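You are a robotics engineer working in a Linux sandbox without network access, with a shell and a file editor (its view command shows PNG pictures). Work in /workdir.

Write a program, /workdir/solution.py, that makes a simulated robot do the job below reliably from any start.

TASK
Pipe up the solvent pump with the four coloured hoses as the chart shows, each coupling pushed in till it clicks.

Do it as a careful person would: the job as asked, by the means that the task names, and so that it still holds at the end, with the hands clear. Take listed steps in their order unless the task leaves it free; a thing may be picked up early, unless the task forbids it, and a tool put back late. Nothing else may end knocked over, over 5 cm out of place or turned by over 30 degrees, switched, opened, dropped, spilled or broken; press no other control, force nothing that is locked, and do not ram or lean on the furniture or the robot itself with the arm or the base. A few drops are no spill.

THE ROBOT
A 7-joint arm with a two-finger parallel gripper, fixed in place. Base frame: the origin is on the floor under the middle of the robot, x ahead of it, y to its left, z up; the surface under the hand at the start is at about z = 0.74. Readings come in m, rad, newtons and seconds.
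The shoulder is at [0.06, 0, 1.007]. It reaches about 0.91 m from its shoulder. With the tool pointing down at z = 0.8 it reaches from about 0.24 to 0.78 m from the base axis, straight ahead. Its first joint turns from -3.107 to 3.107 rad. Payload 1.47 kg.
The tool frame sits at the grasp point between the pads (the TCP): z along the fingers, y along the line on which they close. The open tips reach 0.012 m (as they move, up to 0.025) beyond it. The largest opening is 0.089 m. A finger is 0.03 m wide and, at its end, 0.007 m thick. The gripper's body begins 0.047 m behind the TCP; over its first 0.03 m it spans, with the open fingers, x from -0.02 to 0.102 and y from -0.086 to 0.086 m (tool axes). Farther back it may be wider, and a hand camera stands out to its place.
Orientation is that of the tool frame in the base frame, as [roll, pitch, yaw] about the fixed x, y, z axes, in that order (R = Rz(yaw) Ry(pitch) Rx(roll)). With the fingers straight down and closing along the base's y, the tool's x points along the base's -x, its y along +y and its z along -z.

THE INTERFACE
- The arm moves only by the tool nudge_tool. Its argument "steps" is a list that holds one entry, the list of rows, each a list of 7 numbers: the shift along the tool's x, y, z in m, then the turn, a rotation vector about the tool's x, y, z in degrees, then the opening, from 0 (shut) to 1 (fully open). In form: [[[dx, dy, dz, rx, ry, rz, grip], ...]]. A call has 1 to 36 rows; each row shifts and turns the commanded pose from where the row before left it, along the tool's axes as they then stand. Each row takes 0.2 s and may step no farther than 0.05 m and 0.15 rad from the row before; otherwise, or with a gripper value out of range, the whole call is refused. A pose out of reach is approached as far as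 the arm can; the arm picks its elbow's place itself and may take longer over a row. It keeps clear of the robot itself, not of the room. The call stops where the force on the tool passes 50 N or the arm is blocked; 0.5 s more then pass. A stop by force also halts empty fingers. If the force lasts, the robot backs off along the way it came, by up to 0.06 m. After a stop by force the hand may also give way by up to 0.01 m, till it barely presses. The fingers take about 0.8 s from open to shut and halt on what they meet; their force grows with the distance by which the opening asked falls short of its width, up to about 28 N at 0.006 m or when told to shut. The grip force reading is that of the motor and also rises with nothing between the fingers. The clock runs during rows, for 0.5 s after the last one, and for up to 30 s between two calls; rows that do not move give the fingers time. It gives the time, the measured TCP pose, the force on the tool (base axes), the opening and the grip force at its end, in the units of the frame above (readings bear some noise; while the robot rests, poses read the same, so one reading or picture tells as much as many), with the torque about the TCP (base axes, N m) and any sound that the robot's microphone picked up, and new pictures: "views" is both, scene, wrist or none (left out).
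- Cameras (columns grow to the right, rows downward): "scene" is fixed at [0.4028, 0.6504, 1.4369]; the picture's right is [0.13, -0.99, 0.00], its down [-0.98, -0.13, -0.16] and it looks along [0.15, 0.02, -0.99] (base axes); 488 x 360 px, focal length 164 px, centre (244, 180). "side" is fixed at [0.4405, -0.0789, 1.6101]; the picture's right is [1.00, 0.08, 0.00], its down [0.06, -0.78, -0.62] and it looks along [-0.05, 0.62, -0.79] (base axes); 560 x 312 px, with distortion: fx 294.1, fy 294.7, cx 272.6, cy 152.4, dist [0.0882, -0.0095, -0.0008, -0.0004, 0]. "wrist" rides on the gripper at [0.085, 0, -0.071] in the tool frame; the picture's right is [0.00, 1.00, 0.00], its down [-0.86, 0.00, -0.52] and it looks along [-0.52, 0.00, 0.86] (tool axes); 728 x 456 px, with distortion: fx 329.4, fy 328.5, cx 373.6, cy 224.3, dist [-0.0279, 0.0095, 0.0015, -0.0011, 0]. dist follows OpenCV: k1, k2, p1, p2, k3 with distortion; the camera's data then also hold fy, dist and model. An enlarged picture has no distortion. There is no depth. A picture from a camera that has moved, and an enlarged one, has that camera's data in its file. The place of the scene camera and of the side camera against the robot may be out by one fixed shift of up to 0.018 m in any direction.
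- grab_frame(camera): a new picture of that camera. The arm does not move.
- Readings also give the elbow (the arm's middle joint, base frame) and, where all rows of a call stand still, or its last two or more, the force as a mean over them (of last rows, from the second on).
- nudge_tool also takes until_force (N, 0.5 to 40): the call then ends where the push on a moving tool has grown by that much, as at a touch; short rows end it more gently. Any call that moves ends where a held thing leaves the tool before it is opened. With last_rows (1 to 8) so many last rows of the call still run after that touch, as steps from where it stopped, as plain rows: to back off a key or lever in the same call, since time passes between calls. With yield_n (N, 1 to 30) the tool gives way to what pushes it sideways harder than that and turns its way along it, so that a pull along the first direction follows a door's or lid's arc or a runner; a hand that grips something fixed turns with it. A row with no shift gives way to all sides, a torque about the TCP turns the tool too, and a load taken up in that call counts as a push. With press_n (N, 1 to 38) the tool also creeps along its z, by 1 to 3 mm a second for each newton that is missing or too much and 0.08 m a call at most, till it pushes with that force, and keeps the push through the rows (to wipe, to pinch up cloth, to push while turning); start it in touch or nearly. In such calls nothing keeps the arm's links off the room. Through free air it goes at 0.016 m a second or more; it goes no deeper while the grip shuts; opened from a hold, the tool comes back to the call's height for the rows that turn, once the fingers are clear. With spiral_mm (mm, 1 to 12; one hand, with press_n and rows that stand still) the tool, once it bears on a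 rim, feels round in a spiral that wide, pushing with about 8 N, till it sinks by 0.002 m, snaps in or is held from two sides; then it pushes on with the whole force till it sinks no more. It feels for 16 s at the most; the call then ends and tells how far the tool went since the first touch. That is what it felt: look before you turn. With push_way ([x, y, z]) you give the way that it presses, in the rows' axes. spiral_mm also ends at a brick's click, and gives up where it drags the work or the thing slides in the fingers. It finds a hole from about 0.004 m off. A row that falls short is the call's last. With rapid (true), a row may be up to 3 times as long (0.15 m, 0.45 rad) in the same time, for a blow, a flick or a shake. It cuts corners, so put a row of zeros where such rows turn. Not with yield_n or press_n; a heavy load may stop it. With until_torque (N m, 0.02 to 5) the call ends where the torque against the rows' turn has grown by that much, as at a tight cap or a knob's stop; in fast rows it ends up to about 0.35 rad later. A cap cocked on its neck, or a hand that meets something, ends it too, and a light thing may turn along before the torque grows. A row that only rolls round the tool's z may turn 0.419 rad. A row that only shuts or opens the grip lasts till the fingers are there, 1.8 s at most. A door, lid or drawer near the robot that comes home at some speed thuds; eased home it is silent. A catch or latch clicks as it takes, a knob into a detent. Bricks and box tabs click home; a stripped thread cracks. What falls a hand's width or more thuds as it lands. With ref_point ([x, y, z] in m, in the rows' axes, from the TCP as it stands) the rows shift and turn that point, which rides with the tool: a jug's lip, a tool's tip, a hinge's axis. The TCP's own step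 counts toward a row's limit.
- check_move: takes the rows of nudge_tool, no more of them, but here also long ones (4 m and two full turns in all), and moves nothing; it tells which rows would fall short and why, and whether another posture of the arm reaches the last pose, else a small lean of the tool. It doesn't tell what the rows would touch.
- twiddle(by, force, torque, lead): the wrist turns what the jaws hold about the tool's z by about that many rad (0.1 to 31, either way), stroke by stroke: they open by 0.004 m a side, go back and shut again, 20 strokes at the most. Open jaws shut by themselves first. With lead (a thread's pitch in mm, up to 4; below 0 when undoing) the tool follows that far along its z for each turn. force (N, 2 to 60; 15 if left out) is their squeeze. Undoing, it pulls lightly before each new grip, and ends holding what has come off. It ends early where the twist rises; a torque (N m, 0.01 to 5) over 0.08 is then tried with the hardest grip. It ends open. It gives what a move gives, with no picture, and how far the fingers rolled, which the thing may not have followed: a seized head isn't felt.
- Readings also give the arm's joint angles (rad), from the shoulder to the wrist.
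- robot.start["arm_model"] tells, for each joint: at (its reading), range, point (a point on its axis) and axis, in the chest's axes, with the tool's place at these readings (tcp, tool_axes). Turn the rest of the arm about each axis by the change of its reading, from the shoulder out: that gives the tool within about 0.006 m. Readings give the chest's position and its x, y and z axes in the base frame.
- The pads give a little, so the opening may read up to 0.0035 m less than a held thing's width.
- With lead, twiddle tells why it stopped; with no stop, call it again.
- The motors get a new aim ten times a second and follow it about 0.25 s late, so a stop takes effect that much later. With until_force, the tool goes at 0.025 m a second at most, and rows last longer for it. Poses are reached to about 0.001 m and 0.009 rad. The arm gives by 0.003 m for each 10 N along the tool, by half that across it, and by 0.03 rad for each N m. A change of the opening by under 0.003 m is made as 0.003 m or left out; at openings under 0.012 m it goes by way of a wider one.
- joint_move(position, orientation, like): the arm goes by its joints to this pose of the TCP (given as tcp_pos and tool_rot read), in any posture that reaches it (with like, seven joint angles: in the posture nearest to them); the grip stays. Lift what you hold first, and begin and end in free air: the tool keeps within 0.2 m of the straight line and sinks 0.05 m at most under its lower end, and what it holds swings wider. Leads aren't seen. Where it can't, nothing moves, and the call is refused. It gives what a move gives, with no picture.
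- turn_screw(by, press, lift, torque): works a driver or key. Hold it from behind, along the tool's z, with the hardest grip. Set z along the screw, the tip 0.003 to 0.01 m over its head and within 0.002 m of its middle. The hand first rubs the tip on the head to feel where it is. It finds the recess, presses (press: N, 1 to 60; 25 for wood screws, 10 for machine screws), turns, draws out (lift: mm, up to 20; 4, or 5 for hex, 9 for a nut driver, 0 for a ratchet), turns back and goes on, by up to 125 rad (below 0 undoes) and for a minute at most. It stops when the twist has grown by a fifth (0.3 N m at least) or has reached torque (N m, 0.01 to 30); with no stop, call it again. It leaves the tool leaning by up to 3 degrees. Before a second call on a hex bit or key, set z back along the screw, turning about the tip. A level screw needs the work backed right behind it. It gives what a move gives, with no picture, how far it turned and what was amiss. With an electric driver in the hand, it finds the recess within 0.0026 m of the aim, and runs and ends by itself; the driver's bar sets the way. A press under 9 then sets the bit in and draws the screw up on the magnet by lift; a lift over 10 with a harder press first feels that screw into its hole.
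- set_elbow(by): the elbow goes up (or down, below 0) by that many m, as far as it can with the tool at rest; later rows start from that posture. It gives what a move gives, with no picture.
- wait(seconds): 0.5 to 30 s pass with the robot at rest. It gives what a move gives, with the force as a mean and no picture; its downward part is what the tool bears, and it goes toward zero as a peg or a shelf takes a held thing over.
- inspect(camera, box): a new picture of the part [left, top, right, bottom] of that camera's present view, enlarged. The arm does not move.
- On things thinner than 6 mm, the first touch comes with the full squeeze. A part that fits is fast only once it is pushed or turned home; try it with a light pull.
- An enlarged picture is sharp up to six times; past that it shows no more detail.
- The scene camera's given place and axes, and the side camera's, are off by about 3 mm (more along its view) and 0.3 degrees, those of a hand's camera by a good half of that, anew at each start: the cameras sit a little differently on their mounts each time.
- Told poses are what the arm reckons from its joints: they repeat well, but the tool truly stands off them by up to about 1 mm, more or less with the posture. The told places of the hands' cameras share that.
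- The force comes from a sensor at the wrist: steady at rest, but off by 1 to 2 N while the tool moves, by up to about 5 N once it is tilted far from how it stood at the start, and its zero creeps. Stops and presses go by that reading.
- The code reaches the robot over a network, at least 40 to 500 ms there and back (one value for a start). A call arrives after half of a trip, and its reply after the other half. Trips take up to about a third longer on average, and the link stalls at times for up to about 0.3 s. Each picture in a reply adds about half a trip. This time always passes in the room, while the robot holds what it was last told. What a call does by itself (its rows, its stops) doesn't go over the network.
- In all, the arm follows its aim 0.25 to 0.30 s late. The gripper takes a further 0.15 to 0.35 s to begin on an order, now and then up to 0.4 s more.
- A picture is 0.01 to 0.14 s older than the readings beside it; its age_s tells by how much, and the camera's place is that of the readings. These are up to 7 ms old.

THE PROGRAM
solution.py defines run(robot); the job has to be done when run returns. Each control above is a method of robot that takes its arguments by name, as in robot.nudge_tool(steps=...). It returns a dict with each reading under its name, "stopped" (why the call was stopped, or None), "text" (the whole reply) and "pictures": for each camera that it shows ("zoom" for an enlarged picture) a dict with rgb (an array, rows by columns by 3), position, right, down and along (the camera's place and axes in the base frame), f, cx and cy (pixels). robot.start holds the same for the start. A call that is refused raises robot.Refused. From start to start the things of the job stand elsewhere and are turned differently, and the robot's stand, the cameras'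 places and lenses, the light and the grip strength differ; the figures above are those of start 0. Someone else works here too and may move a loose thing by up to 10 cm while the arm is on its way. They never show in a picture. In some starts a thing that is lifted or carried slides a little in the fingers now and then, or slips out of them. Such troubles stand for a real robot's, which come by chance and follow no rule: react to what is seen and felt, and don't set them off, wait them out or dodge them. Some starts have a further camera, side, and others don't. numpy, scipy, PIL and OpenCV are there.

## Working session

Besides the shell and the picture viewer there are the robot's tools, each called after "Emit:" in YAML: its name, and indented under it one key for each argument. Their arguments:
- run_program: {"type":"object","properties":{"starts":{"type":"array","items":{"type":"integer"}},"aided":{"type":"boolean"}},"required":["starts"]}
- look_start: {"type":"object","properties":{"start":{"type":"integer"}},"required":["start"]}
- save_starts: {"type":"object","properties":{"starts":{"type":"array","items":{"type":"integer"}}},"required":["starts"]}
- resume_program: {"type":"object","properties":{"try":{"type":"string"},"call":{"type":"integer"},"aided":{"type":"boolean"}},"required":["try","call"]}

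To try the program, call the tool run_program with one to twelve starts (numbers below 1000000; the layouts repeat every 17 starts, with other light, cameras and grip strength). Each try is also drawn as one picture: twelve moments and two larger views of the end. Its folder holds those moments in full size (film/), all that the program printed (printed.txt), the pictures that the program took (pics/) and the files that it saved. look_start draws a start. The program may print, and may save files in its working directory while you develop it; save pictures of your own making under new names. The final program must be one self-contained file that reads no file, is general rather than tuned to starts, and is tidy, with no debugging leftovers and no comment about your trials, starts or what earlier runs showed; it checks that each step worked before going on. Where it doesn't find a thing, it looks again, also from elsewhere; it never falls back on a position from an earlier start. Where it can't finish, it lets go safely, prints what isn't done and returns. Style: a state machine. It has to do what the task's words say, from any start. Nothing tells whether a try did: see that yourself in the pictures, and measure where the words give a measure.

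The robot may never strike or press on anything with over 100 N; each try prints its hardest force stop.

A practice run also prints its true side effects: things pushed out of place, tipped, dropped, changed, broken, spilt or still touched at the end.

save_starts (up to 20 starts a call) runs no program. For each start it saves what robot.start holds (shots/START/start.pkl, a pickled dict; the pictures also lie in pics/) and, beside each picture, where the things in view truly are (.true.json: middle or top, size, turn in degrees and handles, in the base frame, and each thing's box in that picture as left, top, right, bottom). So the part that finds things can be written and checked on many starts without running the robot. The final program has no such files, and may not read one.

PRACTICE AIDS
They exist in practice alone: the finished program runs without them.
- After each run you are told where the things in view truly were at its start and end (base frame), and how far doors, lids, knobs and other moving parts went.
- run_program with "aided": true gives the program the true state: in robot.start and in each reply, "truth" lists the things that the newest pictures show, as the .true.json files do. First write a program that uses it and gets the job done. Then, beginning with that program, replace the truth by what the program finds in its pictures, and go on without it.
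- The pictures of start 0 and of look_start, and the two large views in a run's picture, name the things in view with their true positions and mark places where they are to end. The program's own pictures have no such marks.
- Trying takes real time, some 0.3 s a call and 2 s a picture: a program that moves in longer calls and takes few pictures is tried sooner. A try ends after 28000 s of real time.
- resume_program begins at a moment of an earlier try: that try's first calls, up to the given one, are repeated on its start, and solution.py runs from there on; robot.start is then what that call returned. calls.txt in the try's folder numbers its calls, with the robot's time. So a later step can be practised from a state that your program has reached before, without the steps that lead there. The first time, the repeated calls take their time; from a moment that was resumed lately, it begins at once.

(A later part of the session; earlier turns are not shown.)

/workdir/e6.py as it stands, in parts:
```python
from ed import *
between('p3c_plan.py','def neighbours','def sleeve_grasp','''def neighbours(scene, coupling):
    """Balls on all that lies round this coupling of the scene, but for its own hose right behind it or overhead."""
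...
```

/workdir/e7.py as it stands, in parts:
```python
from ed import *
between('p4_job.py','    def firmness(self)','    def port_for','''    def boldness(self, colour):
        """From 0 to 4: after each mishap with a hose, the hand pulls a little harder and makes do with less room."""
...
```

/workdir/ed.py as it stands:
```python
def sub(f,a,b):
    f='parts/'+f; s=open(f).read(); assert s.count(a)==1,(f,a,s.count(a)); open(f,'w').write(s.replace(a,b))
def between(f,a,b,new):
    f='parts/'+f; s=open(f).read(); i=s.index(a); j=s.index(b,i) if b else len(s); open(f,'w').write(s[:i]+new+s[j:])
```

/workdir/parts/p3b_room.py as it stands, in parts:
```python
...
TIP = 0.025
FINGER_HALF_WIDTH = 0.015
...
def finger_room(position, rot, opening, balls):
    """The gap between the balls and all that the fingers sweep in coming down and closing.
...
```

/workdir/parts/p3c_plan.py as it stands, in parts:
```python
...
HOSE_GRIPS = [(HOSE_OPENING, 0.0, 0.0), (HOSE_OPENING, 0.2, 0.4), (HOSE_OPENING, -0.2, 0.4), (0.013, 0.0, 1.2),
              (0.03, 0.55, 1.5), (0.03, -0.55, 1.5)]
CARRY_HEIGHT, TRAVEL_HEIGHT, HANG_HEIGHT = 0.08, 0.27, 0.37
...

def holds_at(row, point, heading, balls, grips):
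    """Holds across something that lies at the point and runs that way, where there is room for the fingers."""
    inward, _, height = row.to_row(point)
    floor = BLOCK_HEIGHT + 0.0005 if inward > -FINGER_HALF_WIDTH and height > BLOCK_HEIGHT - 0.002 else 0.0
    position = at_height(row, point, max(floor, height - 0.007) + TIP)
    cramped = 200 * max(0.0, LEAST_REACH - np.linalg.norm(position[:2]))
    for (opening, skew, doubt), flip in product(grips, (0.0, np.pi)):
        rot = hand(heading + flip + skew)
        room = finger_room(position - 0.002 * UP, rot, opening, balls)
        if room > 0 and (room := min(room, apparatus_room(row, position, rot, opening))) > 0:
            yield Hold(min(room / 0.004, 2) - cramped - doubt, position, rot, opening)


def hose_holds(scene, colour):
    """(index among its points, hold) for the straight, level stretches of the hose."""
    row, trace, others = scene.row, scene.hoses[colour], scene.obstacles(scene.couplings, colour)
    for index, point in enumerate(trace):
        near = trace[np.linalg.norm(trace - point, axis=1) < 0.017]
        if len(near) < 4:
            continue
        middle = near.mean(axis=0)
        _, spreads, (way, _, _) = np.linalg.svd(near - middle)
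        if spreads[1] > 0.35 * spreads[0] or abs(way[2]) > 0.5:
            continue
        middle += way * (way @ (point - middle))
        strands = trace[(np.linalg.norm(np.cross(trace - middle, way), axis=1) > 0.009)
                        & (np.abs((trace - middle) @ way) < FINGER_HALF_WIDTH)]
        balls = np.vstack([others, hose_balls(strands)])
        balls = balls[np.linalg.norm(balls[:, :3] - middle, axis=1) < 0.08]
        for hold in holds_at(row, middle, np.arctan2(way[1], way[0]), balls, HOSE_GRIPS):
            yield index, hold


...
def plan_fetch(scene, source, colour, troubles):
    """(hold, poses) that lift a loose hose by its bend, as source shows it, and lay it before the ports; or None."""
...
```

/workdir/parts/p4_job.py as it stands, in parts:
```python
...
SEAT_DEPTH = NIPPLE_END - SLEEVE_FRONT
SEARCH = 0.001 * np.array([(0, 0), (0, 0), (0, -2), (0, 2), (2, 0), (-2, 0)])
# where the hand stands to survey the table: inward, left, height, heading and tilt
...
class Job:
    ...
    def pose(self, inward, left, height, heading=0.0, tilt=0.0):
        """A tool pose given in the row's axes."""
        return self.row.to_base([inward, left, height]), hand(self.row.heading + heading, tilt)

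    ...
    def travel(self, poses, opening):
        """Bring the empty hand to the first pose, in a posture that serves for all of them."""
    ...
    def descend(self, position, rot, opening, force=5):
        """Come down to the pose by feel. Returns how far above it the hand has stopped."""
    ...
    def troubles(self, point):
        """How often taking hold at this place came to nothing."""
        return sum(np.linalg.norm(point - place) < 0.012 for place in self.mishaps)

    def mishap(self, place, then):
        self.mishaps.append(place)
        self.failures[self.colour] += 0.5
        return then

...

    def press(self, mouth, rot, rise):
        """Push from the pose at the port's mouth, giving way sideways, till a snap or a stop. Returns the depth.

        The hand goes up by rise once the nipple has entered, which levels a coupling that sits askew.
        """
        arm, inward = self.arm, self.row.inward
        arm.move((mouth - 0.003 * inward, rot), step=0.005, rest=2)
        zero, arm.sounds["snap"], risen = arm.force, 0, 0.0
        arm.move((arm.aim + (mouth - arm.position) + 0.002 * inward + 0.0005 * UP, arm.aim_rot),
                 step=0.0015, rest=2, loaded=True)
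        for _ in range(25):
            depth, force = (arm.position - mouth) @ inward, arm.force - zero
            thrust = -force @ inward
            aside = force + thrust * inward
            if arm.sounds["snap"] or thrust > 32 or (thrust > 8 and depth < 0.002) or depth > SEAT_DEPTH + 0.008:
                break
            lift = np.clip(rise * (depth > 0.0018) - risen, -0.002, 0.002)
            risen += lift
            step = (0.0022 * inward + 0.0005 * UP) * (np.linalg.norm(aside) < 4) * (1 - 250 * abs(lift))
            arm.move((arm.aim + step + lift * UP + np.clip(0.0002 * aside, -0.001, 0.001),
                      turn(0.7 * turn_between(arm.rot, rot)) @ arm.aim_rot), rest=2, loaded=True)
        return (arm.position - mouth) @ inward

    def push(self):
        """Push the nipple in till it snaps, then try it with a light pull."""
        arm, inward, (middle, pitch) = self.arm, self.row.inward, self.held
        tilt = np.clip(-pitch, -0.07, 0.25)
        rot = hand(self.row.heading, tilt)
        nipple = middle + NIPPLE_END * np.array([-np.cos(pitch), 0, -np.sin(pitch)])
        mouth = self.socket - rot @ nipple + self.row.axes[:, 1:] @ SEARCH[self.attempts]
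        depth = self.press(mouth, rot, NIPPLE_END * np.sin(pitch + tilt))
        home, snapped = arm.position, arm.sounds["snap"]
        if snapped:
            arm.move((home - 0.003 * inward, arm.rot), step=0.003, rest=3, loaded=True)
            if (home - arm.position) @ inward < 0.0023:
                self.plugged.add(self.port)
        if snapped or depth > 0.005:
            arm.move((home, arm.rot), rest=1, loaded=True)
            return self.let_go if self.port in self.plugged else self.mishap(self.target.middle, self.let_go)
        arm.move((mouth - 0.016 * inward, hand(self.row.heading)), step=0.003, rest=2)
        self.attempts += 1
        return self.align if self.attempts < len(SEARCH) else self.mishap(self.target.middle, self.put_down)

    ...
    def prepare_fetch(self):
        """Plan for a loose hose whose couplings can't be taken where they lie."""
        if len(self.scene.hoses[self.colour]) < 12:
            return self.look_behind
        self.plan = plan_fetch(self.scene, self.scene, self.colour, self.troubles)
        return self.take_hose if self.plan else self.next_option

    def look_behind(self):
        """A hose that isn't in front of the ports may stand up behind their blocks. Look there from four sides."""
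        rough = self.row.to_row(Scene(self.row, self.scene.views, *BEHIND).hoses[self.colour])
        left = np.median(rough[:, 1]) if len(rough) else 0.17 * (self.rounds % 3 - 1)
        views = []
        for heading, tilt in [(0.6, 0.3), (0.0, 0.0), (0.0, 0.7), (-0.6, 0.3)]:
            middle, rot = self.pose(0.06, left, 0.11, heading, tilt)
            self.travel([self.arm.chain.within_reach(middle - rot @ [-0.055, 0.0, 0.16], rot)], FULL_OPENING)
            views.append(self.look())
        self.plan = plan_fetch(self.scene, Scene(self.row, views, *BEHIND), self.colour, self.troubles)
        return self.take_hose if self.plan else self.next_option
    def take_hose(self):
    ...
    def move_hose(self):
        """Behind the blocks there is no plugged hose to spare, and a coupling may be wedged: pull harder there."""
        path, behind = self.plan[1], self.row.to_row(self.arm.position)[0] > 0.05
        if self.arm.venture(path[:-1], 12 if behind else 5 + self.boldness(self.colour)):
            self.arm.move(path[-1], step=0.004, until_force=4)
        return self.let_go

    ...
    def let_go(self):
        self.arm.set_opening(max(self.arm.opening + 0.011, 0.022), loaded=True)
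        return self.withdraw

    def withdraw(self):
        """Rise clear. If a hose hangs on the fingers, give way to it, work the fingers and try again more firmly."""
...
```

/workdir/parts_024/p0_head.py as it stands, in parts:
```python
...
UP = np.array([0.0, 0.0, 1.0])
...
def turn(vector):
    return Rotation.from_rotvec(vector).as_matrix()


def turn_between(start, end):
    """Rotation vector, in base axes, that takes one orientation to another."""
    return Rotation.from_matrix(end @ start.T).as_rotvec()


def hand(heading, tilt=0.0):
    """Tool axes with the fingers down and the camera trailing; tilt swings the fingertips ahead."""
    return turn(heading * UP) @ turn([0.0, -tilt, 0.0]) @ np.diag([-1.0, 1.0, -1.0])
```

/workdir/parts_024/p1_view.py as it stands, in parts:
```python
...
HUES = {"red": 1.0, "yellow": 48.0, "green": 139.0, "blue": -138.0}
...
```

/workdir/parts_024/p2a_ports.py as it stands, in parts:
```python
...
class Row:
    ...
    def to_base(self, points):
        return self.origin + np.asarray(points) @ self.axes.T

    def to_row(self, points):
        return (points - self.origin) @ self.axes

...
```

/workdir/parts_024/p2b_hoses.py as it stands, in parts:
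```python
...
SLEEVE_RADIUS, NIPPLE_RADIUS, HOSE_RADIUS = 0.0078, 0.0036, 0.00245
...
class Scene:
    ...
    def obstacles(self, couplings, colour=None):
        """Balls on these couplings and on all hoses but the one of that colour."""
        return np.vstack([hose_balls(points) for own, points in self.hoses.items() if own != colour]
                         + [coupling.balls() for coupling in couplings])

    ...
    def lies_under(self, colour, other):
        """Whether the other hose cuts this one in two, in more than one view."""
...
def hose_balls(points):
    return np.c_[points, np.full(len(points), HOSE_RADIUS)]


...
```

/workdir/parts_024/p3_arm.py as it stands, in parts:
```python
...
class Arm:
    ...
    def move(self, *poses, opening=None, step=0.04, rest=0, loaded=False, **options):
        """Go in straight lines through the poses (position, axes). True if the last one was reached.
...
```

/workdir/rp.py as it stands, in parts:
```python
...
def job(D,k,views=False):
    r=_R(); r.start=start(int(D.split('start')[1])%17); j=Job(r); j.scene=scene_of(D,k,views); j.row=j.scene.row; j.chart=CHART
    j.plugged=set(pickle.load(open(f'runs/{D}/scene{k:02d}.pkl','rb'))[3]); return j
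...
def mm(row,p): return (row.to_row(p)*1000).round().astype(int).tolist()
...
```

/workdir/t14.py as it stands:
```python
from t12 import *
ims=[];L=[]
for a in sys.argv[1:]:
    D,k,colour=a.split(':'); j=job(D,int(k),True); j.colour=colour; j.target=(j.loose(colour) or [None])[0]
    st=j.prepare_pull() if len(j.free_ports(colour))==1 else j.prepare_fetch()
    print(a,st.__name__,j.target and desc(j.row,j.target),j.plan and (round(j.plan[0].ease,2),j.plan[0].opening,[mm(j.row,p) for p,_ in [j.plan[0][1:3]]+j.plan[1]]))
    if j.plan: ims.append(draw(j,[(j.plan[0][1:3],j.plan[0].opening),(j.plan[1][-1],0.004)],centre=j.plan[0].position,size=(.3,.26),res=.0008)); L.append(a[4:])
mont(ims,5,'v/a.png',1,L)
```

```bash
cd /workdir && python3 - <<'E'
import re,glob,numpy as np
R=[]
for f in sorted(glob.glob('runs/0[12][3469]_start*/log.txt')):
    if f.split('/')[1][:3] not in ('016','019','023','024'): continue
    L=open(f).read().split('\n')
    for i,l in enumerate(L):
        if '] push:' not in l: continue
        st=re.findall(r'(-?[\d.]+)/(-?\d+)\((-?\d+),(-?\d+)\)',l); 
        if len(st)<3: continue
        A=np.array(st,float); off=[float(x) for x in re.search(r'off \[(.*?)\]',l).group(1).split()]
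        al=L[i-1]; m=re.search(r'held \[(.*?)\]',al); held=[float(x) for x in m.group(1).split()] if m else [0,0,0]
        g=[x for x in L[:i] if 'next_option: grasp' in x][-1]; port=int(g.split()[-1])
        R.append((f.split('/')[1],'snap' in l,A[:,1].max(),A[:,0].max(),off,held,port,l[l.index('push:')+5:]))
print(len(R))
pk=np.array([r[2] for r in R if r[1]]); print('snap peaks',np.percentile(pk,[10,50,75,90,95,99]),len(pk))
for lo,hi in((0,17),(17,22),(22,40)):
    O=np.array([r[4] for r in R if r[1] and lo<=r[2]<hi]); H=np.array([r[5] for r in R if r[1] and lo<=r[2]<hi]); print(lo,hi,len(O),O.mean(0).round(2),O.std(0).round(2),H.mean(0).round(1))
for r in R:
    if r[2]>=22: print(r[0],r[6],r[5],r[7][:230])
for r in R[100:106]: print(r[0],r[6],r[5],r[7][:230])
E
```

```text
331
snap peaks [13.  15.  15.  16.  16.  24.4] 321
0 17 310 [0.12 0.79] [0.79 0.76] [-6.4  0.  18.5]
17 22 6 [0.73 0.7 ] [0.51 0.6 ] [-6.4  0.2 18.9]
22 40 5 [0.38 1.42] [0.43 0.81] [-6.3 -0.1 17.8]
016_start15 1 [-5.6, 0.1, 23.3]   0.2/3(1,-1) 1.0/5(0,-0) 1.5/6(1,2) 2.0/7(1,3) 2.3/11(2,1) 2.5/16(3,0) 2.8/19(3,-0) 3.6/23(4,0) 4.0/26(4,-1) 4.1/6(1,-2) off [0.5 1.7] -> let_go
016_start2 2 [-5.7, 0.2, 19.3]   2.5/3(-1,-1) 2.4/3(0,4) 2.2/3(0,4) 3.1/7(-1,-1) 3.6/6(0,2) 4.7/9(-1,1) 4.8/14(-1,2) 5.2/18(-0,0) 5.7/24(-1,-2) 6.2/27(-0,-1) 6.2/0(2,1) off [-2.4  1.6] -> let_go
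019_start36 3 [-6.3, -0.3, 17.7]   2.9/4(-0,-2) 3.9/4(0,-0) 4.1/3(-1,3) 4.8/7(-0,2) 5.7/11(-0,0) 6.0/15(-0,0) 6.3/19(1,-2) 6.7/23(0,-1) 6.8/25(0,-0) 7.3/29(1,-2) 7.9/33(1,-3) 7.9/-2(-2,2) off [0.7 1.6] -> let_go
019_start46 4 [-6.3, 0.2, 20.3]   1.4/4(-1,-2) 3.0/4(-1,-0) 3.0/3(-0,4) 3.1/6(0,5) 3.4/6(0,4) 3.9/11(-0,1) 4.8/14(-0,-0) 4.9/20(-1,-2) 5.1/22(-0,-2) 5.3/26(-0,-2) 5.8/30(-1,-2) 6.1/34(-1,-1) 6.1/-1(-2,0) off [1.1 2.8] -> let_go
019_start46 1 [-6.6, -0.1, 18.0]  snap 2.6/3(1,-2) 3.3/5(-0,-0) 3.9/6(1,1) 5.0/6(-0,3) 5.9/10(1,0) 6.3/13(1,-0) 6.8/15(2,-0) 7.2/18(2,-1) 7.8/22(2,-1) 10.1/21(1,-0) 11.3/21(1,2) 11.1/-7(-5,3) 11.1/-1(-3,-2) off [0.8 2.2] -> let_go
023_start66 7 [-6.9, 0.1, 18.1]   2.8/2(-0,-0) 4.1/5(-0,-0) 4.4/5(-0,2) 4.6/7(-1,3) 5.6/10(-0,1) 5.8/14(-1,0) 6.1/20(-1,-1) 6.3/24(-0,-2) 6.9/28(-0,-2) 7.1/31(-0,-2) 7.7/35(0,-2) 7.7/-1(-2,2) off [2.7 0.6] -> let_go
023_start94 4 [-6.5, 0.0, 17.3]  snap 2.3/3(-0,-1) 3.4/5(0,-0) 5.4/6(1,0) 5.9/9(-0,1) 6.4/13(1,-0) 6.9/16(0,-0) 7.5/21(2,-1) 7.8/25(1,-1) 10.7/24(1,-0) 9.8/-5(-3,2) 9.9/1(-2,-0) off [0.9 1.6] -> let_go
023_start94 4 [-7.1, 0.0, 17.9]   2.0/2(-1,-1) 3.1/4(-1,-1) 5.0/5(0,1) 6.0/8(-1,-0) 6.6/11(-1,1) 7.0/15(-2,-0) 7.3/20(-3,0) 7.6/24(-2,-1) 9.1/26(-1,1) 10.0/27(-1,-0) 10.1/35(-3,-2) 8.9/3(-2,-2) off [0.5 1.6] -> let_go
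024_start128 5 [-5.9, 0.1, 17.2]  snap 1.0/3(-1,-2) 2.5/3(-0,1) 3.5/6(-1,-0) 5.1/6(-1,1) 5.9/9(-1,-0) 6.6/13(-1,-2) 7.0/16(-1,-1) 7.2/17(-1,0) 9.6/17(-1,2) 9.6/21(-0,1) 9.8/26(-1,-1) 9.8/30(-2,-1) 10.0/34(-3,-3) 8.9/-5(1,2) 8.9/2(-0,-1) off [-0.2  0.2] -> let_go
024_start179 4 [-5.3, -0.1, 21.7]   2.7/2(1,-1) 3.7/4(0,-0) 4.4/6(0,1) 6.2/7(0,1) 7.1/10(1,-1) 7.5/13(-0,-0) 8.3/17(0,-2) 9.5/18(0,-0) 9.6/21(1,0) 9.7/27(2,-2) 9.9/33(1,-3) 9.5/3(0,-3) off [-0.1  1.9] -> let_go
024_start179 3 [-8.3, -0.1, 18.5]   0.6/3(0,-1) 1.4/5(-0,-3) 2.8/7(0,-1) 4.3/7(0,1) 4.7/10(-1,-1) 5.5/13(-0,-0) 5.7/16(-0,-2) 6.0/20(-1,-1) 6.2/24(-1,-2) 6.3/28(-1,-1) 7.3/29(-0,0) 7.4/33(-1,-2) 5.7/6(-0,-2) off [-0.4  0.6] -> let_go
024_start179 3 [-5.7, -0.3, 16.6]  snap 2.0/2(-1,-1) 3.3/3(0,1) 4.2/6(-1,0) 5.9/6(1,0) 6.7/9(-0,0) 7.4/12(0,-1) 7.9/15(-0,-0) 10.4/13(-0,0) 10.5/17(-0,0) 10.6/21(1,-2) 10.7/25(1,-1) 9.9/-6(-2,4) 9.9/-0(-0,1) off [0.4 0.8] -> let_go
024_start196 2 [-6.6, -0.1, 19.7]  snap 2.3/2(1,-2) 3.7/4(2,-2) 3.8/4(1,4) 5.5/6(0,1) 5.8/8(0,2) 6.3/12(1,-0) 6.7/17(0,-3) 7.2/18(1,-1) 7.6/22(0,-1) 8.2/26(-1,-4) 12.2/19(-0,3) 11.9/-7(2,5) 12.0/0(3,0) off [0.  2.3] -> let_go
019_start39 0 [-7.2, 0.1, 18.9]  snap 0.3/2(0,-0) 1.6/4(-0,1) 2.3/6(1,0) 4.1/7(1,0) 4.6/9(1,1) 5.4/12(2,-0) 6.2/15(3,0) 10.0/10(-0,3) 9.9/-3(-1,2) 9.9/3(2,-1) off [-1.   0.9] -> let_go
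019_start39 3 [-6.9, -0.1, 20.7]  snap 0.9/2(-1,-1) 2.4/4(-1,-2) 3.4/6(-0,-1) 5.1/6(0,-0) 5.9/9(-0,-1) 6.4/11(0,-1) 7.0/14(-0,-1) 11.3/10(-0,2) 11.1/-7(-2,4) 11.0/-1(-2,1) off [0.5 0.7] -> let_go
019_start40 0 [-6.3, -0.9, 18.6]  snap 0.6/3(1,-1) 1.4/4(1,-0) 3.7/6(1,-0) 4.4/9(1,-0) 4.9/12(2,-1) 5.4/15(2,-0) 9.4/8(-0,3) 9.3/-3(-0,1) 9.4/3(2,-1) off [-0.   1.4] -> let_go
019_start40 3 [-7.3, -0.3, 20.3]  snap 1.6/2(-0,-1) 3.3/5(-0,-1) 5.0/5(-1,-0) 6.1/9(-0,-2) 6.8/12(0,-2) 7.3/14(-0,-1) 11.3/9(-0,2) 10.8/-8(-1,4) 10.8/1(-0,0) off [-0.  -0.5] -> let_go
019_start40 7 [-6.1, -0.2, 17.6]  snap 2.6/3(-1,-1) 4.1/6(-2,-1) 5.9/6(-2,-0) 6.4/8(-2,-1) 6.8/11(-2,-0) 7.7/14(-3,-1) 11.6/9(-1,2) 11.1/-8(3,3) 11.2/-2(2,1) off [-0.6  1.4] -> let_go
019_start40 6 [-5.7, -0.6, 18.6]  snap 0.2/2(-1,-1) 1.4/5(-1,-2) 3.1/5(-1,-0) 4.1/8(-1,-1) 4.6/10(-1,-2) 5.7/14(-1,-2) 6.0/16(-1,-2) 9.8/11(-0,1) 9.6/-5(1,4) 9.7/3(-1,1) off [-0.3  0.2] -> let_go
```

```bash
cd /workdir && python3 - <<'E'
from ed import *
between('p4_job.py','    def press(self','    def push(self','''    def press(self, mouth, rot, rise):
        """Push from the pose at the port's mouth, giving way sideways, till a snap or a stop. Returns the depth.

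        The hand goes up by rise once the nipple has entered, which levels a coupling that sits askew.
        One that sticks half way in is rocked up and down under the push.
        """
        arm, inward = self.arm, self.row.inward
        arm.move((mouth - 0.003 * inward, rot), step=0.005, rest=2)
        zero, arm.sounds["snap"], risen, rocking = arm.force, 0, 0.0, list(ROCKING)
        arm.move((arm.aim + (mouth - arm.position) + 0.002 * inward + 0.0005 * UP, arm.aim_rot),
                 step=0.0015, rest=2, loaded=True)
        for _ in range(36):
            depth, force = (arm.position - mouth) @ inward, arm.force - zero
            thrust = -force @ inward
            aside = force + thrust * inward
            if arm.sounds["snap"] or thrust > 32 or (thrust > 8 and depth < 0.002) or depth > SEAT_DEPTH + 0.008:
                break
            lift = np.clip(rise * (depth > 0.0018) - risen, -0.002, 0.002)
            risen += lift
            step = (0.0022 * inward + 0.0005 * UP) * (np.linalg.norm(aside) < 4) * (1 - 250 * abs(lift))
            if rocking and thrust > 17.5 and depth < STICKING_DEPTH:
                step, lift = np.zeros(3), rocking.pop(0)
            give = np.clip(0.0002 * aside, -0.001, 0.001) * [1, 1, abs(lift) < 0.001 or abs(aside[2]) > 8]
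            arm.move((arm.aim + step + lift * UP + give, turn(0.7 * turn_between(arm.rot, rot)) @ arm.aim_rot),
                     rest=2, loaded=True)
        return (arm.position - mouth) @ inward

''')
sub('p4_job.py','''SEARCH = 0.001''','''STICKING_DEPTH = SEAT_DEPTH - 0.0023
ROCKING = 0.001 * np.array([1, 1, 1, 1, -2, -2, -1, -1, -1, 1.5, 1.5])
SEARCH = 0.001''')
sub('p4_job.py','if snapped or depth > 0.005:','if snapped or depth > STICKING_DEPTH:')
between('p3c_plan.py','def holds_at(','    inward, _, height','''def holds_at(row, point, heading, balls, grips, hose=np.zeros((0, 3))):
    """Holds across something that lies at the point and runs that way, where there is room for the fingers.

    The hose that is to be taken may pass between the fingers, but not under them.
    """
''')
sub('p3c_plan.py','''        room = finger_room(position - 0.002 * UP, rot, opening, balls)
''','''        x, y, _ = np.abs((hose - position) @ rot).T
        under = hose[(x < FINGER_HALF_WIDTH + 0.001) & (y > opening / 2 - 0.001)]
        room = finger_room(position - 0.002 * UP, rot, opening, np.vstack([balls, hose_balls(under)]))
''')
sub('p3c_plan.py','balls, HOSE_GRIPS):','balls, HOSE_GRIPS, trace):')
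E
python3 t14.py 023_start61:1:green 023_start66:1:green 024_start112:1:green 024_start129:1:green; cat t13.py
```

```text
023_start61:1:green take_hose None (np.float64(0.0), 0.03, [[-57, 219, 25], [-90, 182, 75], [-90, 182, 330], [-90, -150, 330], [-90, -150, 200], [-140, -150, 170], [-200, -150, 110], [-220, -150, 60], [-225, -150, 29]])
023_start66:1:green take_hose None (1.6, 0.02, [[-55, 186, 25], [-81, 143, 75], [-81, 143, 330], [-90, 0, 330], [-90, 0, 200], [-140, 0, 170], [-200, 0, 110], [-220, 0, 60], [-225, 0, 29]])
024_start112:1:green take_hose None (np.float64(0.0), 0.03, [[-57, 223, 25], [-93, 189, 75], [-93, 189, 330], [-90, -150, 330], [-90, -150, 200], [-140, -150, 170], [-200, -150, 110], [-220, -150, 60], [-225, -150, 29]])
024_start129:1:green take_hose None (np.float64(0.0), 0.03, [[-57, 270, 25], [-101, 294, 75], [-101, 294, 330], [-90, -150, 330], [-90, -150, 200], [-140, -150, 170], [-200, -150, 110], [-220, -150, 60], [-225, -150, 29]])
from rp import *
import re
for D in sys.argv[1:]:
    old={}; k=0
    for l in open(f'runs/{D}/log.txt'):
        if 'survey: #' in l: k=int(re.search(r'#(\d+)',l)[1])
        if 'choose: ' in l: old[k]=l.split('choose: ')[1].strip()
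    print('==',D)
    for k in rounds(D):
        if not os.path.exists(f'cache/{D}_{k}.pkl') or not old.get(k): continue
        j=job(D,k)
        if len(j.plugged)%2==0 and len(j.plugged)<6: print(k,sorted(j.plugged),'old',' '.join(old[k].split()[:3]),'| new',' '.join(opts(j).split()[:5]))
```

View /workdir/v/a.png

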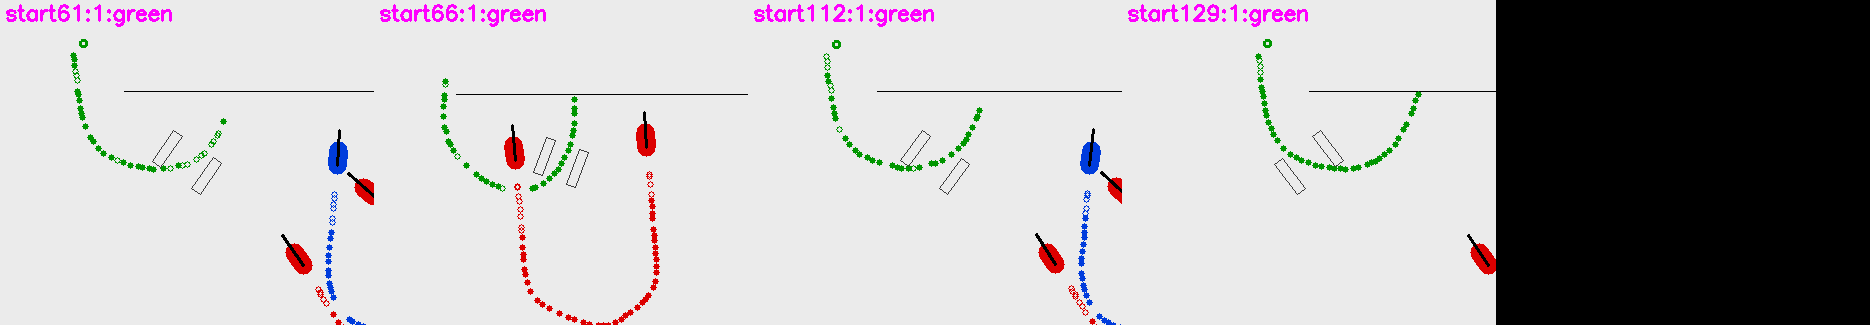

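```bash
cd /workdir && python3 - <<'E'
from ed import *
sub('p3c_plan.py','under = hose[(x < FINGER_HALF_WIDTH + 0.001) & (y > opening / 2 - 0.001)]','under = hose[(x < FINGER_HALF_WIDTH + HOSE_RADIUS) & (y > max(opening / 2 - 0.0035, 0.0055))]')
sub('p3c_plan.py','(0.03, 0.55, 1.5), (0.03, -0.55, 1.5)','(0.037, 0.55, 1.5), (0.037, -0.55, 1.5)')
E
python3 t14.py 023_start61:1:green 023_start66:1:green 024_start112:1:green 024_start129:1:green; python3 - <<'E'
from rp import *
j=job('024_start112',1)
# how close to the blocks may the bend lie and still be held
tr=j.scene.hoses['green'].copy()
for d in (0,.005,.01,.015,.02,.025,.03):
    j.scene.hoses['green']=tr+d*j.row.inward
    H=[h for i,h in hose_holds(j.scene,'green')]
    print(d,len(H),[(mm(j.row,h.position)[:2],round(float(h.ease),1),h.opening) for h in sorted(H,key=lambda h:-h.ease)[:6:2]])
E
```

```text
023_start61:1:green take_hose None (0.5, 0.037, [[-50, 208, 25], [-75, 165, 75], [-75, 165, 330], [-90, -150, 330], [-90, -150, 200], [-140, -150, 170], [-200, -150, 110], [-220, -150, 60], [-225, -150, 29]])
023_start66:1:green take_hose None (1.6, 0.02, [[-55, 186, 25], [-81, 143, 75], [-81, 143, 330], [-90, 0, 330], [-90, 0, 200], [-140, 0, 170], [-200, 0, 110], [-220, 0, 60], [-225, 0, 29]])
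024_start112:1:green take_hose None (np.float64(0.0), 0.037, [[-57, 223, 25], [-93, 189, 75], [-93, 189, 330], [-90, -150, 330], [-90, -150, 200], [-140, -150, 170], [-200, -150, 110], [-220, -150, 60], [-225, -150, 29]])
024_start129:1:green take_hose None (np.float64(0.0), 0.037, [[-57, 270, 25], [-101, 294, 75], [-101, 294, 330], [-90, -150, 330], [-90, -150, 200], [-140, -150, 170], [-200, -150, 110], [-220, -150, 60], [-225, -150, 29]])
0 48 [([-29, 299], 0.5, 0.037), ([-41, 201], 0.5, 0.037), ([-34, 197], 0.5, 0.037)]
0.005 28 [([-36, 201], 0.5, 0.037), ([-29, 197], 0.1, 0.037), ([-13, 303], 0.0, 0.037)]
0.01 18 [([-19, 299], 0.0, 0.037), ([-31, 201], 0.0, 0.037), ([-24, 197], 0.0, 0.037)]
0.015 10 [([-26, 201], -0.4, 0.037), ([-14, 299], -1.0, 0.037), ([-19, 197], -1.1, 0.037)]
0.02 0 []
0.025 0 []
0.03 0 []
```

View /workdir/v/a.png

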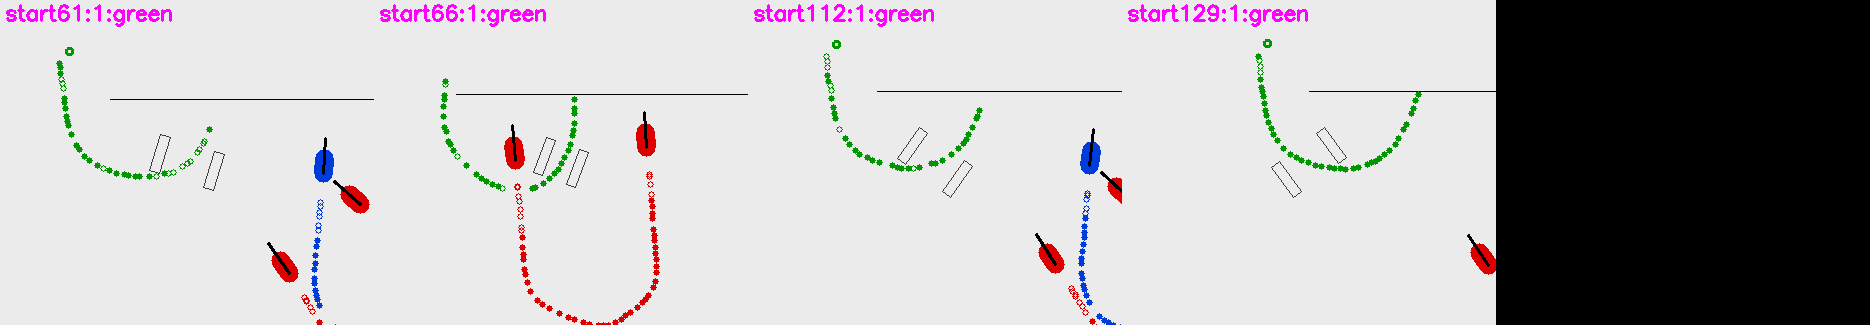

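```bash
cd /workdir && python3 - <<'E'
from ed import *
sub('p3c_plan.py','under = hose[(x < FINGER_HALF_WIDTH + HOSE_RADIUS) &','under = hose[(x < FINGER_HALF_WIDTH + 0.005) &')
open('parts/p3c_plan.py','a').write('''

def plan_rake(scene, colour):
    """Where the shut fingers can come down between the blocks and the bend of a hose close to them, or None."""
    row, local = scene.row, scene.row.to_row(scene.hoses[colour])
    inward, left, _ = local[local[:, 0] < local[:, 0].min() + 0.003].mean(axis=0)
    position = row.to_base([min(inward + 0.024, -0.001 - FINGER_HALF_WIDTH), left, TIP + 0.001])
    room = finger_room(position, hand(row.heading), 0.0, scene.obstacles(scene.couplings))
    return position if inward > -0.075 and room > -0.001 else None
''')
sub('p4_job.py','''        self.plan = plan_fetch(self.scene, self.scene, self.colour, self.troubles)
        return self.take_hose if self.plan else self.next_option
''','''        self.plan = plan_fetch(self.scene, self.scene, self.colour, self.troubles)
        return self.take_hose if self.plan else self.rake

    def rake(self):
        """Draw a bend that lies too near the blocks to be gripped away from them, with the shut fingers."""
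        position, rot = plan_rake(self.scene, self.colour), hand(self.row.heading)
        if position is None or self.troubles(position) > 2:
            return self.next_option
        self.travel([(position + 0.1 * UP, rot), (position, rot)], 0.0)
        if self.descend(position, rot, 0.0) < 0.002:
            self.arm.move((self.arm.aim - 0.04 * self.row.inward, rot), step=0.005, until_force=3)
        return self.mishap(position, self.withdraw)
''')
E
cat > x_pre.py <<'E'
MOST_ROUNDS = 5
def DEV_BEGIN(j):
    s = j.find_ports
    while s != j.choose: s = s()
    row, arm = j.row, j.arm
    L = row.to_row(j.scene.hoses['green'])
    if L[:, 0].max() > -0.015:
        i, l, _ = L[L[:, 0] < L[:, 0].min() + 0.003].mean(axis=0)
        p, r = j.pose(i - 0.024, l, TIP + 0.001)
        j.travel([(p + 0.1 * UP, r), (p, r)], 0.0); j.descend(p, r, 0.0)
        arm.move((row.to_base([-0.040 - 0.0175, l, TIP + 0.001]), r), step=0.005, until_force=4)
        arm.move((arm.position - 0.004 * row.inward, r))
    else:
        j.colour = min(HUES, key=lambda c: sum(j.scene.lies_under(c, o) for o in HUES if o != c))
        hold, path = plan_fetch(j.scene, j.scene, j.colour, j.troubles); r = path[-1][1]
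        way = [(0.075, 0.33), (0.075, 0.185), (0.05, 0.16), (0.02, 0.125), (0.0, 0.1), (0.0, 0.096)]
        j.plan = hold, path[:2] + [(row.to_base([a, -0.04, b]), r) for a, b in way]
        if j.take_hose() == j.move_hose: j.move_hose()
        j.let_go()
    j.withdraw(); j.failures = Counter(); j.mishaps = []
    print('      prelude done', j.colour, file=log)
    return j.survey
E
python3 t14.py 023_start61:1:green; ./build.sh x_pre.py
```

```text
023_start61:1:green take_hose None (np.float64(-0.36), 0.037, [[-58, 223, 25], [-95, 189, 75], [-95, 189, 330], [-90, -150, 330], [-90, -150, 200], [-140, -150, 170], [-200, -150, 110], [-220, -150, 60], [-225, -150, 29]])
1635 lines
```

Emit:
run_program:
  starts: [146,163,102,103,106]

```text
start 146: the program ran to its end; ended at 596 s after 258 calls; force stops 0; side effects: none; picture: runs/025_start146/film.png
truly, at the start (base frame, m): green hose middle [0.587, 0.277, 0.743]; green coupling middle [0.657, 0.35, 0.747], turned -88.0 degrees; green coupling middle [0.689, 0.218, 0.747], turned -92.0 degrees; red hose middle [0.425, 0.082, 0.745]; red coupling middle [0.466, 0.169, 0.747], turned -57.0 degrees; red coupling middle [0.52, 0.113, 0.748], turned -43.0 degrees; blue hose middle [0.454, 0.091, 0.743]; blue coupling middle [0.546, 0.138, 0.747], turned -95.0 degrees; blue coupling middle [0.542, 0.026, 0.747], turned -98.0 degrees; yellow hose middle [0.47, -0.035, 0.743]; yellow coupling middle [0.577, -0.028, 0.747], turned -113.0 degrees; yellow coupling middle [0.527, -0.12, 0.747], turned -114.0 degrees
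truly, at the end (base frame, m): green hose middle [0.417, -0.093, 0.747]; green coupling middle [0.527, -0.082, 0.747], turned -124.0 degrees; green coupling middle [0.453, -0.193, 0.748], turned -116.0 degrees; red hose middle [0.498, -0.146, 0.756]; red coupling middle [0.587, -0.105, 0.769], turned -90.0 degrees; red coupling middle [0.588, -0.185, 0.77], turned -90.0 degrees; blue hose middle [0.47, 0.233, 0.75]; blue coupling middle [0.588, 0.265, 0.77], turned -90.0 degrees; blue coupling middle [0.515, 0.138, 0.747], turned -120.0 degrees; yellow hose middle [0.47, -0.035, 0.743]; yellow coupling middle [0.577, -0.028, 0.747], turned -113.0 degrees; yellow coupling middle [0.527, -0.12, 0.747], turned -114.0 degrees
Not connected: FILL, DRAIN, A IN, A OUT, B IN

start 163: the program ran to its end; ended at 470 s after 233 calls; force stops 0; side effects: none; picture: runs/025_start163/film.png
truly, at the start (base frame, m): green hose middle [0.587, 0.277, 0.743]; green coupling middle [0.657, 0.35, 0.747], turned -88.0 degrees; red hose middle [0.425, 0.082, 0.745]; red coupling middle [0.466, 0.169, 0.747], turned -57.0 degrees; red coupling middle [0.52, 0.113, 0.748], turned -43.0 degrees; blue hose middle [0.454, 0.091, 0.743]; blue coupling middle [0.546, 0.138, 0.747], turned -95.0 degrees; blue coupling middle [0.542, 0.026, 0.747], turned -98.0 degrees; yellow hose middle [0.47, -0.035, 0.743]; yellow coupling middle [0.577, -0.028, 0.747], turned -113.0 degrees; yellow coupling middle [0.527, -0.12, 0.747], turned -114.0 degrees
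truly, at the end (base frame, m): green hose middle [0.568, 0.278, 0.744]; green coupling middle [0.641, 0.352, 0.747], turned -88.0 degrees; red hose middle [0.497, -0.146, 0.756]; red coupling middle [0.588, -0.105, 0.77], turned -90.0 degrees; red coupling middle [0.587, -0.185, 0.77], turned -89.0 degrees; blue hose middle [0.454, 0.091, 0.743]; blue coupling middle [0.547, 0.138, 0.747], turned -95.0 degrees; blue coupling middle [0.542, 0.026, 0.747], turned -98.0 degrees; yellow hose middle [0.469, -0.038, 0.743]; yellow coupling middle [0.577, -0.028, 0.747], turned -114.0 degrees; yellow coupling middle [0.525, -0.122, 0.747], turned -112.0 degrees
Not connected: SOLVENT, FILL, DRAIN, A IN, A OUT, B IN

start 102: the program ran to its end; ended at 570 s after 286 calls; force stops 0; side effects: none; picture: runs/025_start102/film.png
truly, at the start (base frame, m): green hose middle [0.257, 0.54, 0.743]; green coupling middle [0.291, 0.639, 0.747], turned -49.0 degrees; green coupling middle [0.36, 0.561, 0.747], turned -48.0 degrees; red hose middle [0.326, 0.412, 0.743]; red coupling middle [0.385, 0.498, 0.747], turned -64.0 degrees; red coupling middle [0.431, 0.405, 0.747], turned -64.0 degrees; blue hose middle [0.476, 0.293, 0.743]; blue coupling middle [0.521, 0.387, 0.747], turned -55.0 degrees; blue coupling middle [0.58, 0.302, 0.747], turned -55.0 degrees; yellow hose middle [0.53, 0.233, 0.745]; yellow coupling middle [0.533, 0.338, 0.748], turned -31.0 degrees; yellow coupling middle [0.622, 0.284, 0.747], turned -31.0 degrees
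truly, at the end (base frame, m): green hose middle [0.364, 0.493, 0.758]; green coupling middle [0.361, 0.613, 0.77], turned -45.0 degrees; green coupling middle [0.485, 0.489, 0.77], turned -46.0 degrees; red hose middle [0.527, 0.32, 0.761]; red coupling middle [0.618, 0.356, 0.77], turned 135.0 degrees; red coupling middle [0.561, 0.413, 0.77], turned 134.0 degrees; blue hose middle [0.476, 0.293, 0.743]; blue coupling middle [0.521, 0.387, 0.747], turned -55.0 degrees; blue coupling middle [0.58, 0.302, 0.747], turned -55.0 degrees; yellow hose middle [0.53, 0.234, 0.745]; yellow coupling middle [0.533, 0.338, 0.747], turned -32.0 degrees; yellow coupling middle [0.622, 0.284, 0.747], turned -31.0 degrees
Not connected: SOLVENT, DRAIN, A IN, B IN

start 103: the program ran to its end; ended at 409 s after 197 calls; force stops 0; side effects: none; picture: runs/025_start103/film.png
truly, at the start (base frame, m): green hose middle [0.278, 0.372, 0.743]; green coupling middle [0.336, 0.459, 0.747], turned -64.0 degrees; green coupling middle [0.382, 0.366, 0.747], turned -64.0 degrees; red hose middle [0.356, 0.202, 0.749]; red coupling middle [0.462, 0.22, 0.748], turned -111.0 degrees; red coupling middle [0.416, 0.11, 0.748], turned -119.0 degrees; blue hose middle [0.35, 0.184, 0.743]; blue coupling middle [0.413, 0.26, 0.747], turned -74.0 degrees; blue coupling middle [0.458, 0.162, 0.747], turned -76.0 degrees; yellow hose middle [0.333, -0.004, 0.743]; yellow coupling middle [0.432, 0.028, 0.747], turned -102.0 degrees; yellow coupling middle [0.41, -0.074, 0.747], turned -102.0 degrees
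truly, at the end (base frame, m): green hose middle [0.365, 0.309, 0.75]; green coupling middle [0.488, 0.328, 0.769], turned -90.0 degrees; green coupling middle [0.405, 0.229, 0.748], turned -106.0 degrees; red hose middle [0.544, 0.146, 0.845]; red coupling middle [0.579, 0.213, 0.762], turned -88.0 degrees; red coupling middle [0.576, 0.081, 0.762], turned -90.0 degrees; blue hose middle [0.563, 0.148, 0.792]; blue coupling middle [0.6, 0.228, 0.757], turned -75.0 degrees; blue coupling middle [0.568, 0.209, 0.748], turned 1.0 degrees; yellow hose middle [0.407, 0.187, 0.754]; yellow coupling middle [0.488, 0.276, 0.77], turned -90.0 degrees; yellow coupling middle [0.488, 0.097, 0.77], turned -90.0 degrees
Not connected: SOLVENT, A IN, A OUT, B OUT, WASTE

start 106: the program ran to its end; ended at 504 s after 240 calls; force stops 0; side effects: none; picture: runs/025_start106/film.png
truly, at the start (base frame, m): green hose middle [0.461, 0.203, 0.743]; green coupling middle [0.511, 0.294, 0.747], turned -59.0 degrees; green coupling middle [0.565, 0.205, 0.747], turned -59.0 degrees; red hose middle [0.432, -0.074, 0.743]; red coupling middle [0.494, 0.01, 0.747], turned -67.0 degrees; red coupling middle [0.536, -0.086, 0.747], turned -67.0 degrees; blue hose middle [0.513, 0.005, 0.743]; blue coupling middle [0.593, 0.088, 0.747], turned -100.0 degrees; blue coupling middle [0.575, -0.014, 0.747], turned -100.0 degrees; yellow hose middle [0.52, -0.177, 0.743]; yellow coupling middle [0.623, -0.158, 0.747], turned -110.0 degrees; yellow coupling middle [0.588, -0.256, 0.747], turned -110.0 degrees
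truly, at the end (base frame, m): green hose middle [0.511, 0.099, 0.751]; green coupling middle [0.638, 0.128, 0.77], turned -90.0 degrees; green coupling middle [0.525, -0.015, 0.747], turned -139.0 degrees; red hose middle [0.695, -0.048, 0.846]; red coupling middle [0.725, 0.013, 0.762], turned -91.0 degrees; red coupling middle [0.724, -0.117, 0.762], turned -91.0 degrees; blue hose middle [0.574, 0.095, 0.76]; blue coupling middle [0.638, 0.215, 0.77], turned -90.0 degrees; blue coupling middle [0.638, 0.005, 0.77], turned -91.0 degrees; yellow hose middle [0.52, -0.177, 0.743]; yellow coupling middle [0.623, -0.158, 0.747], turned -110.0 degrees; yellow coupling middle [0.588, -0.256, 0.747], turned -110.0 degrees
Not connected: DRAIN, A OUT, B IN, B OUT, WASTE
```

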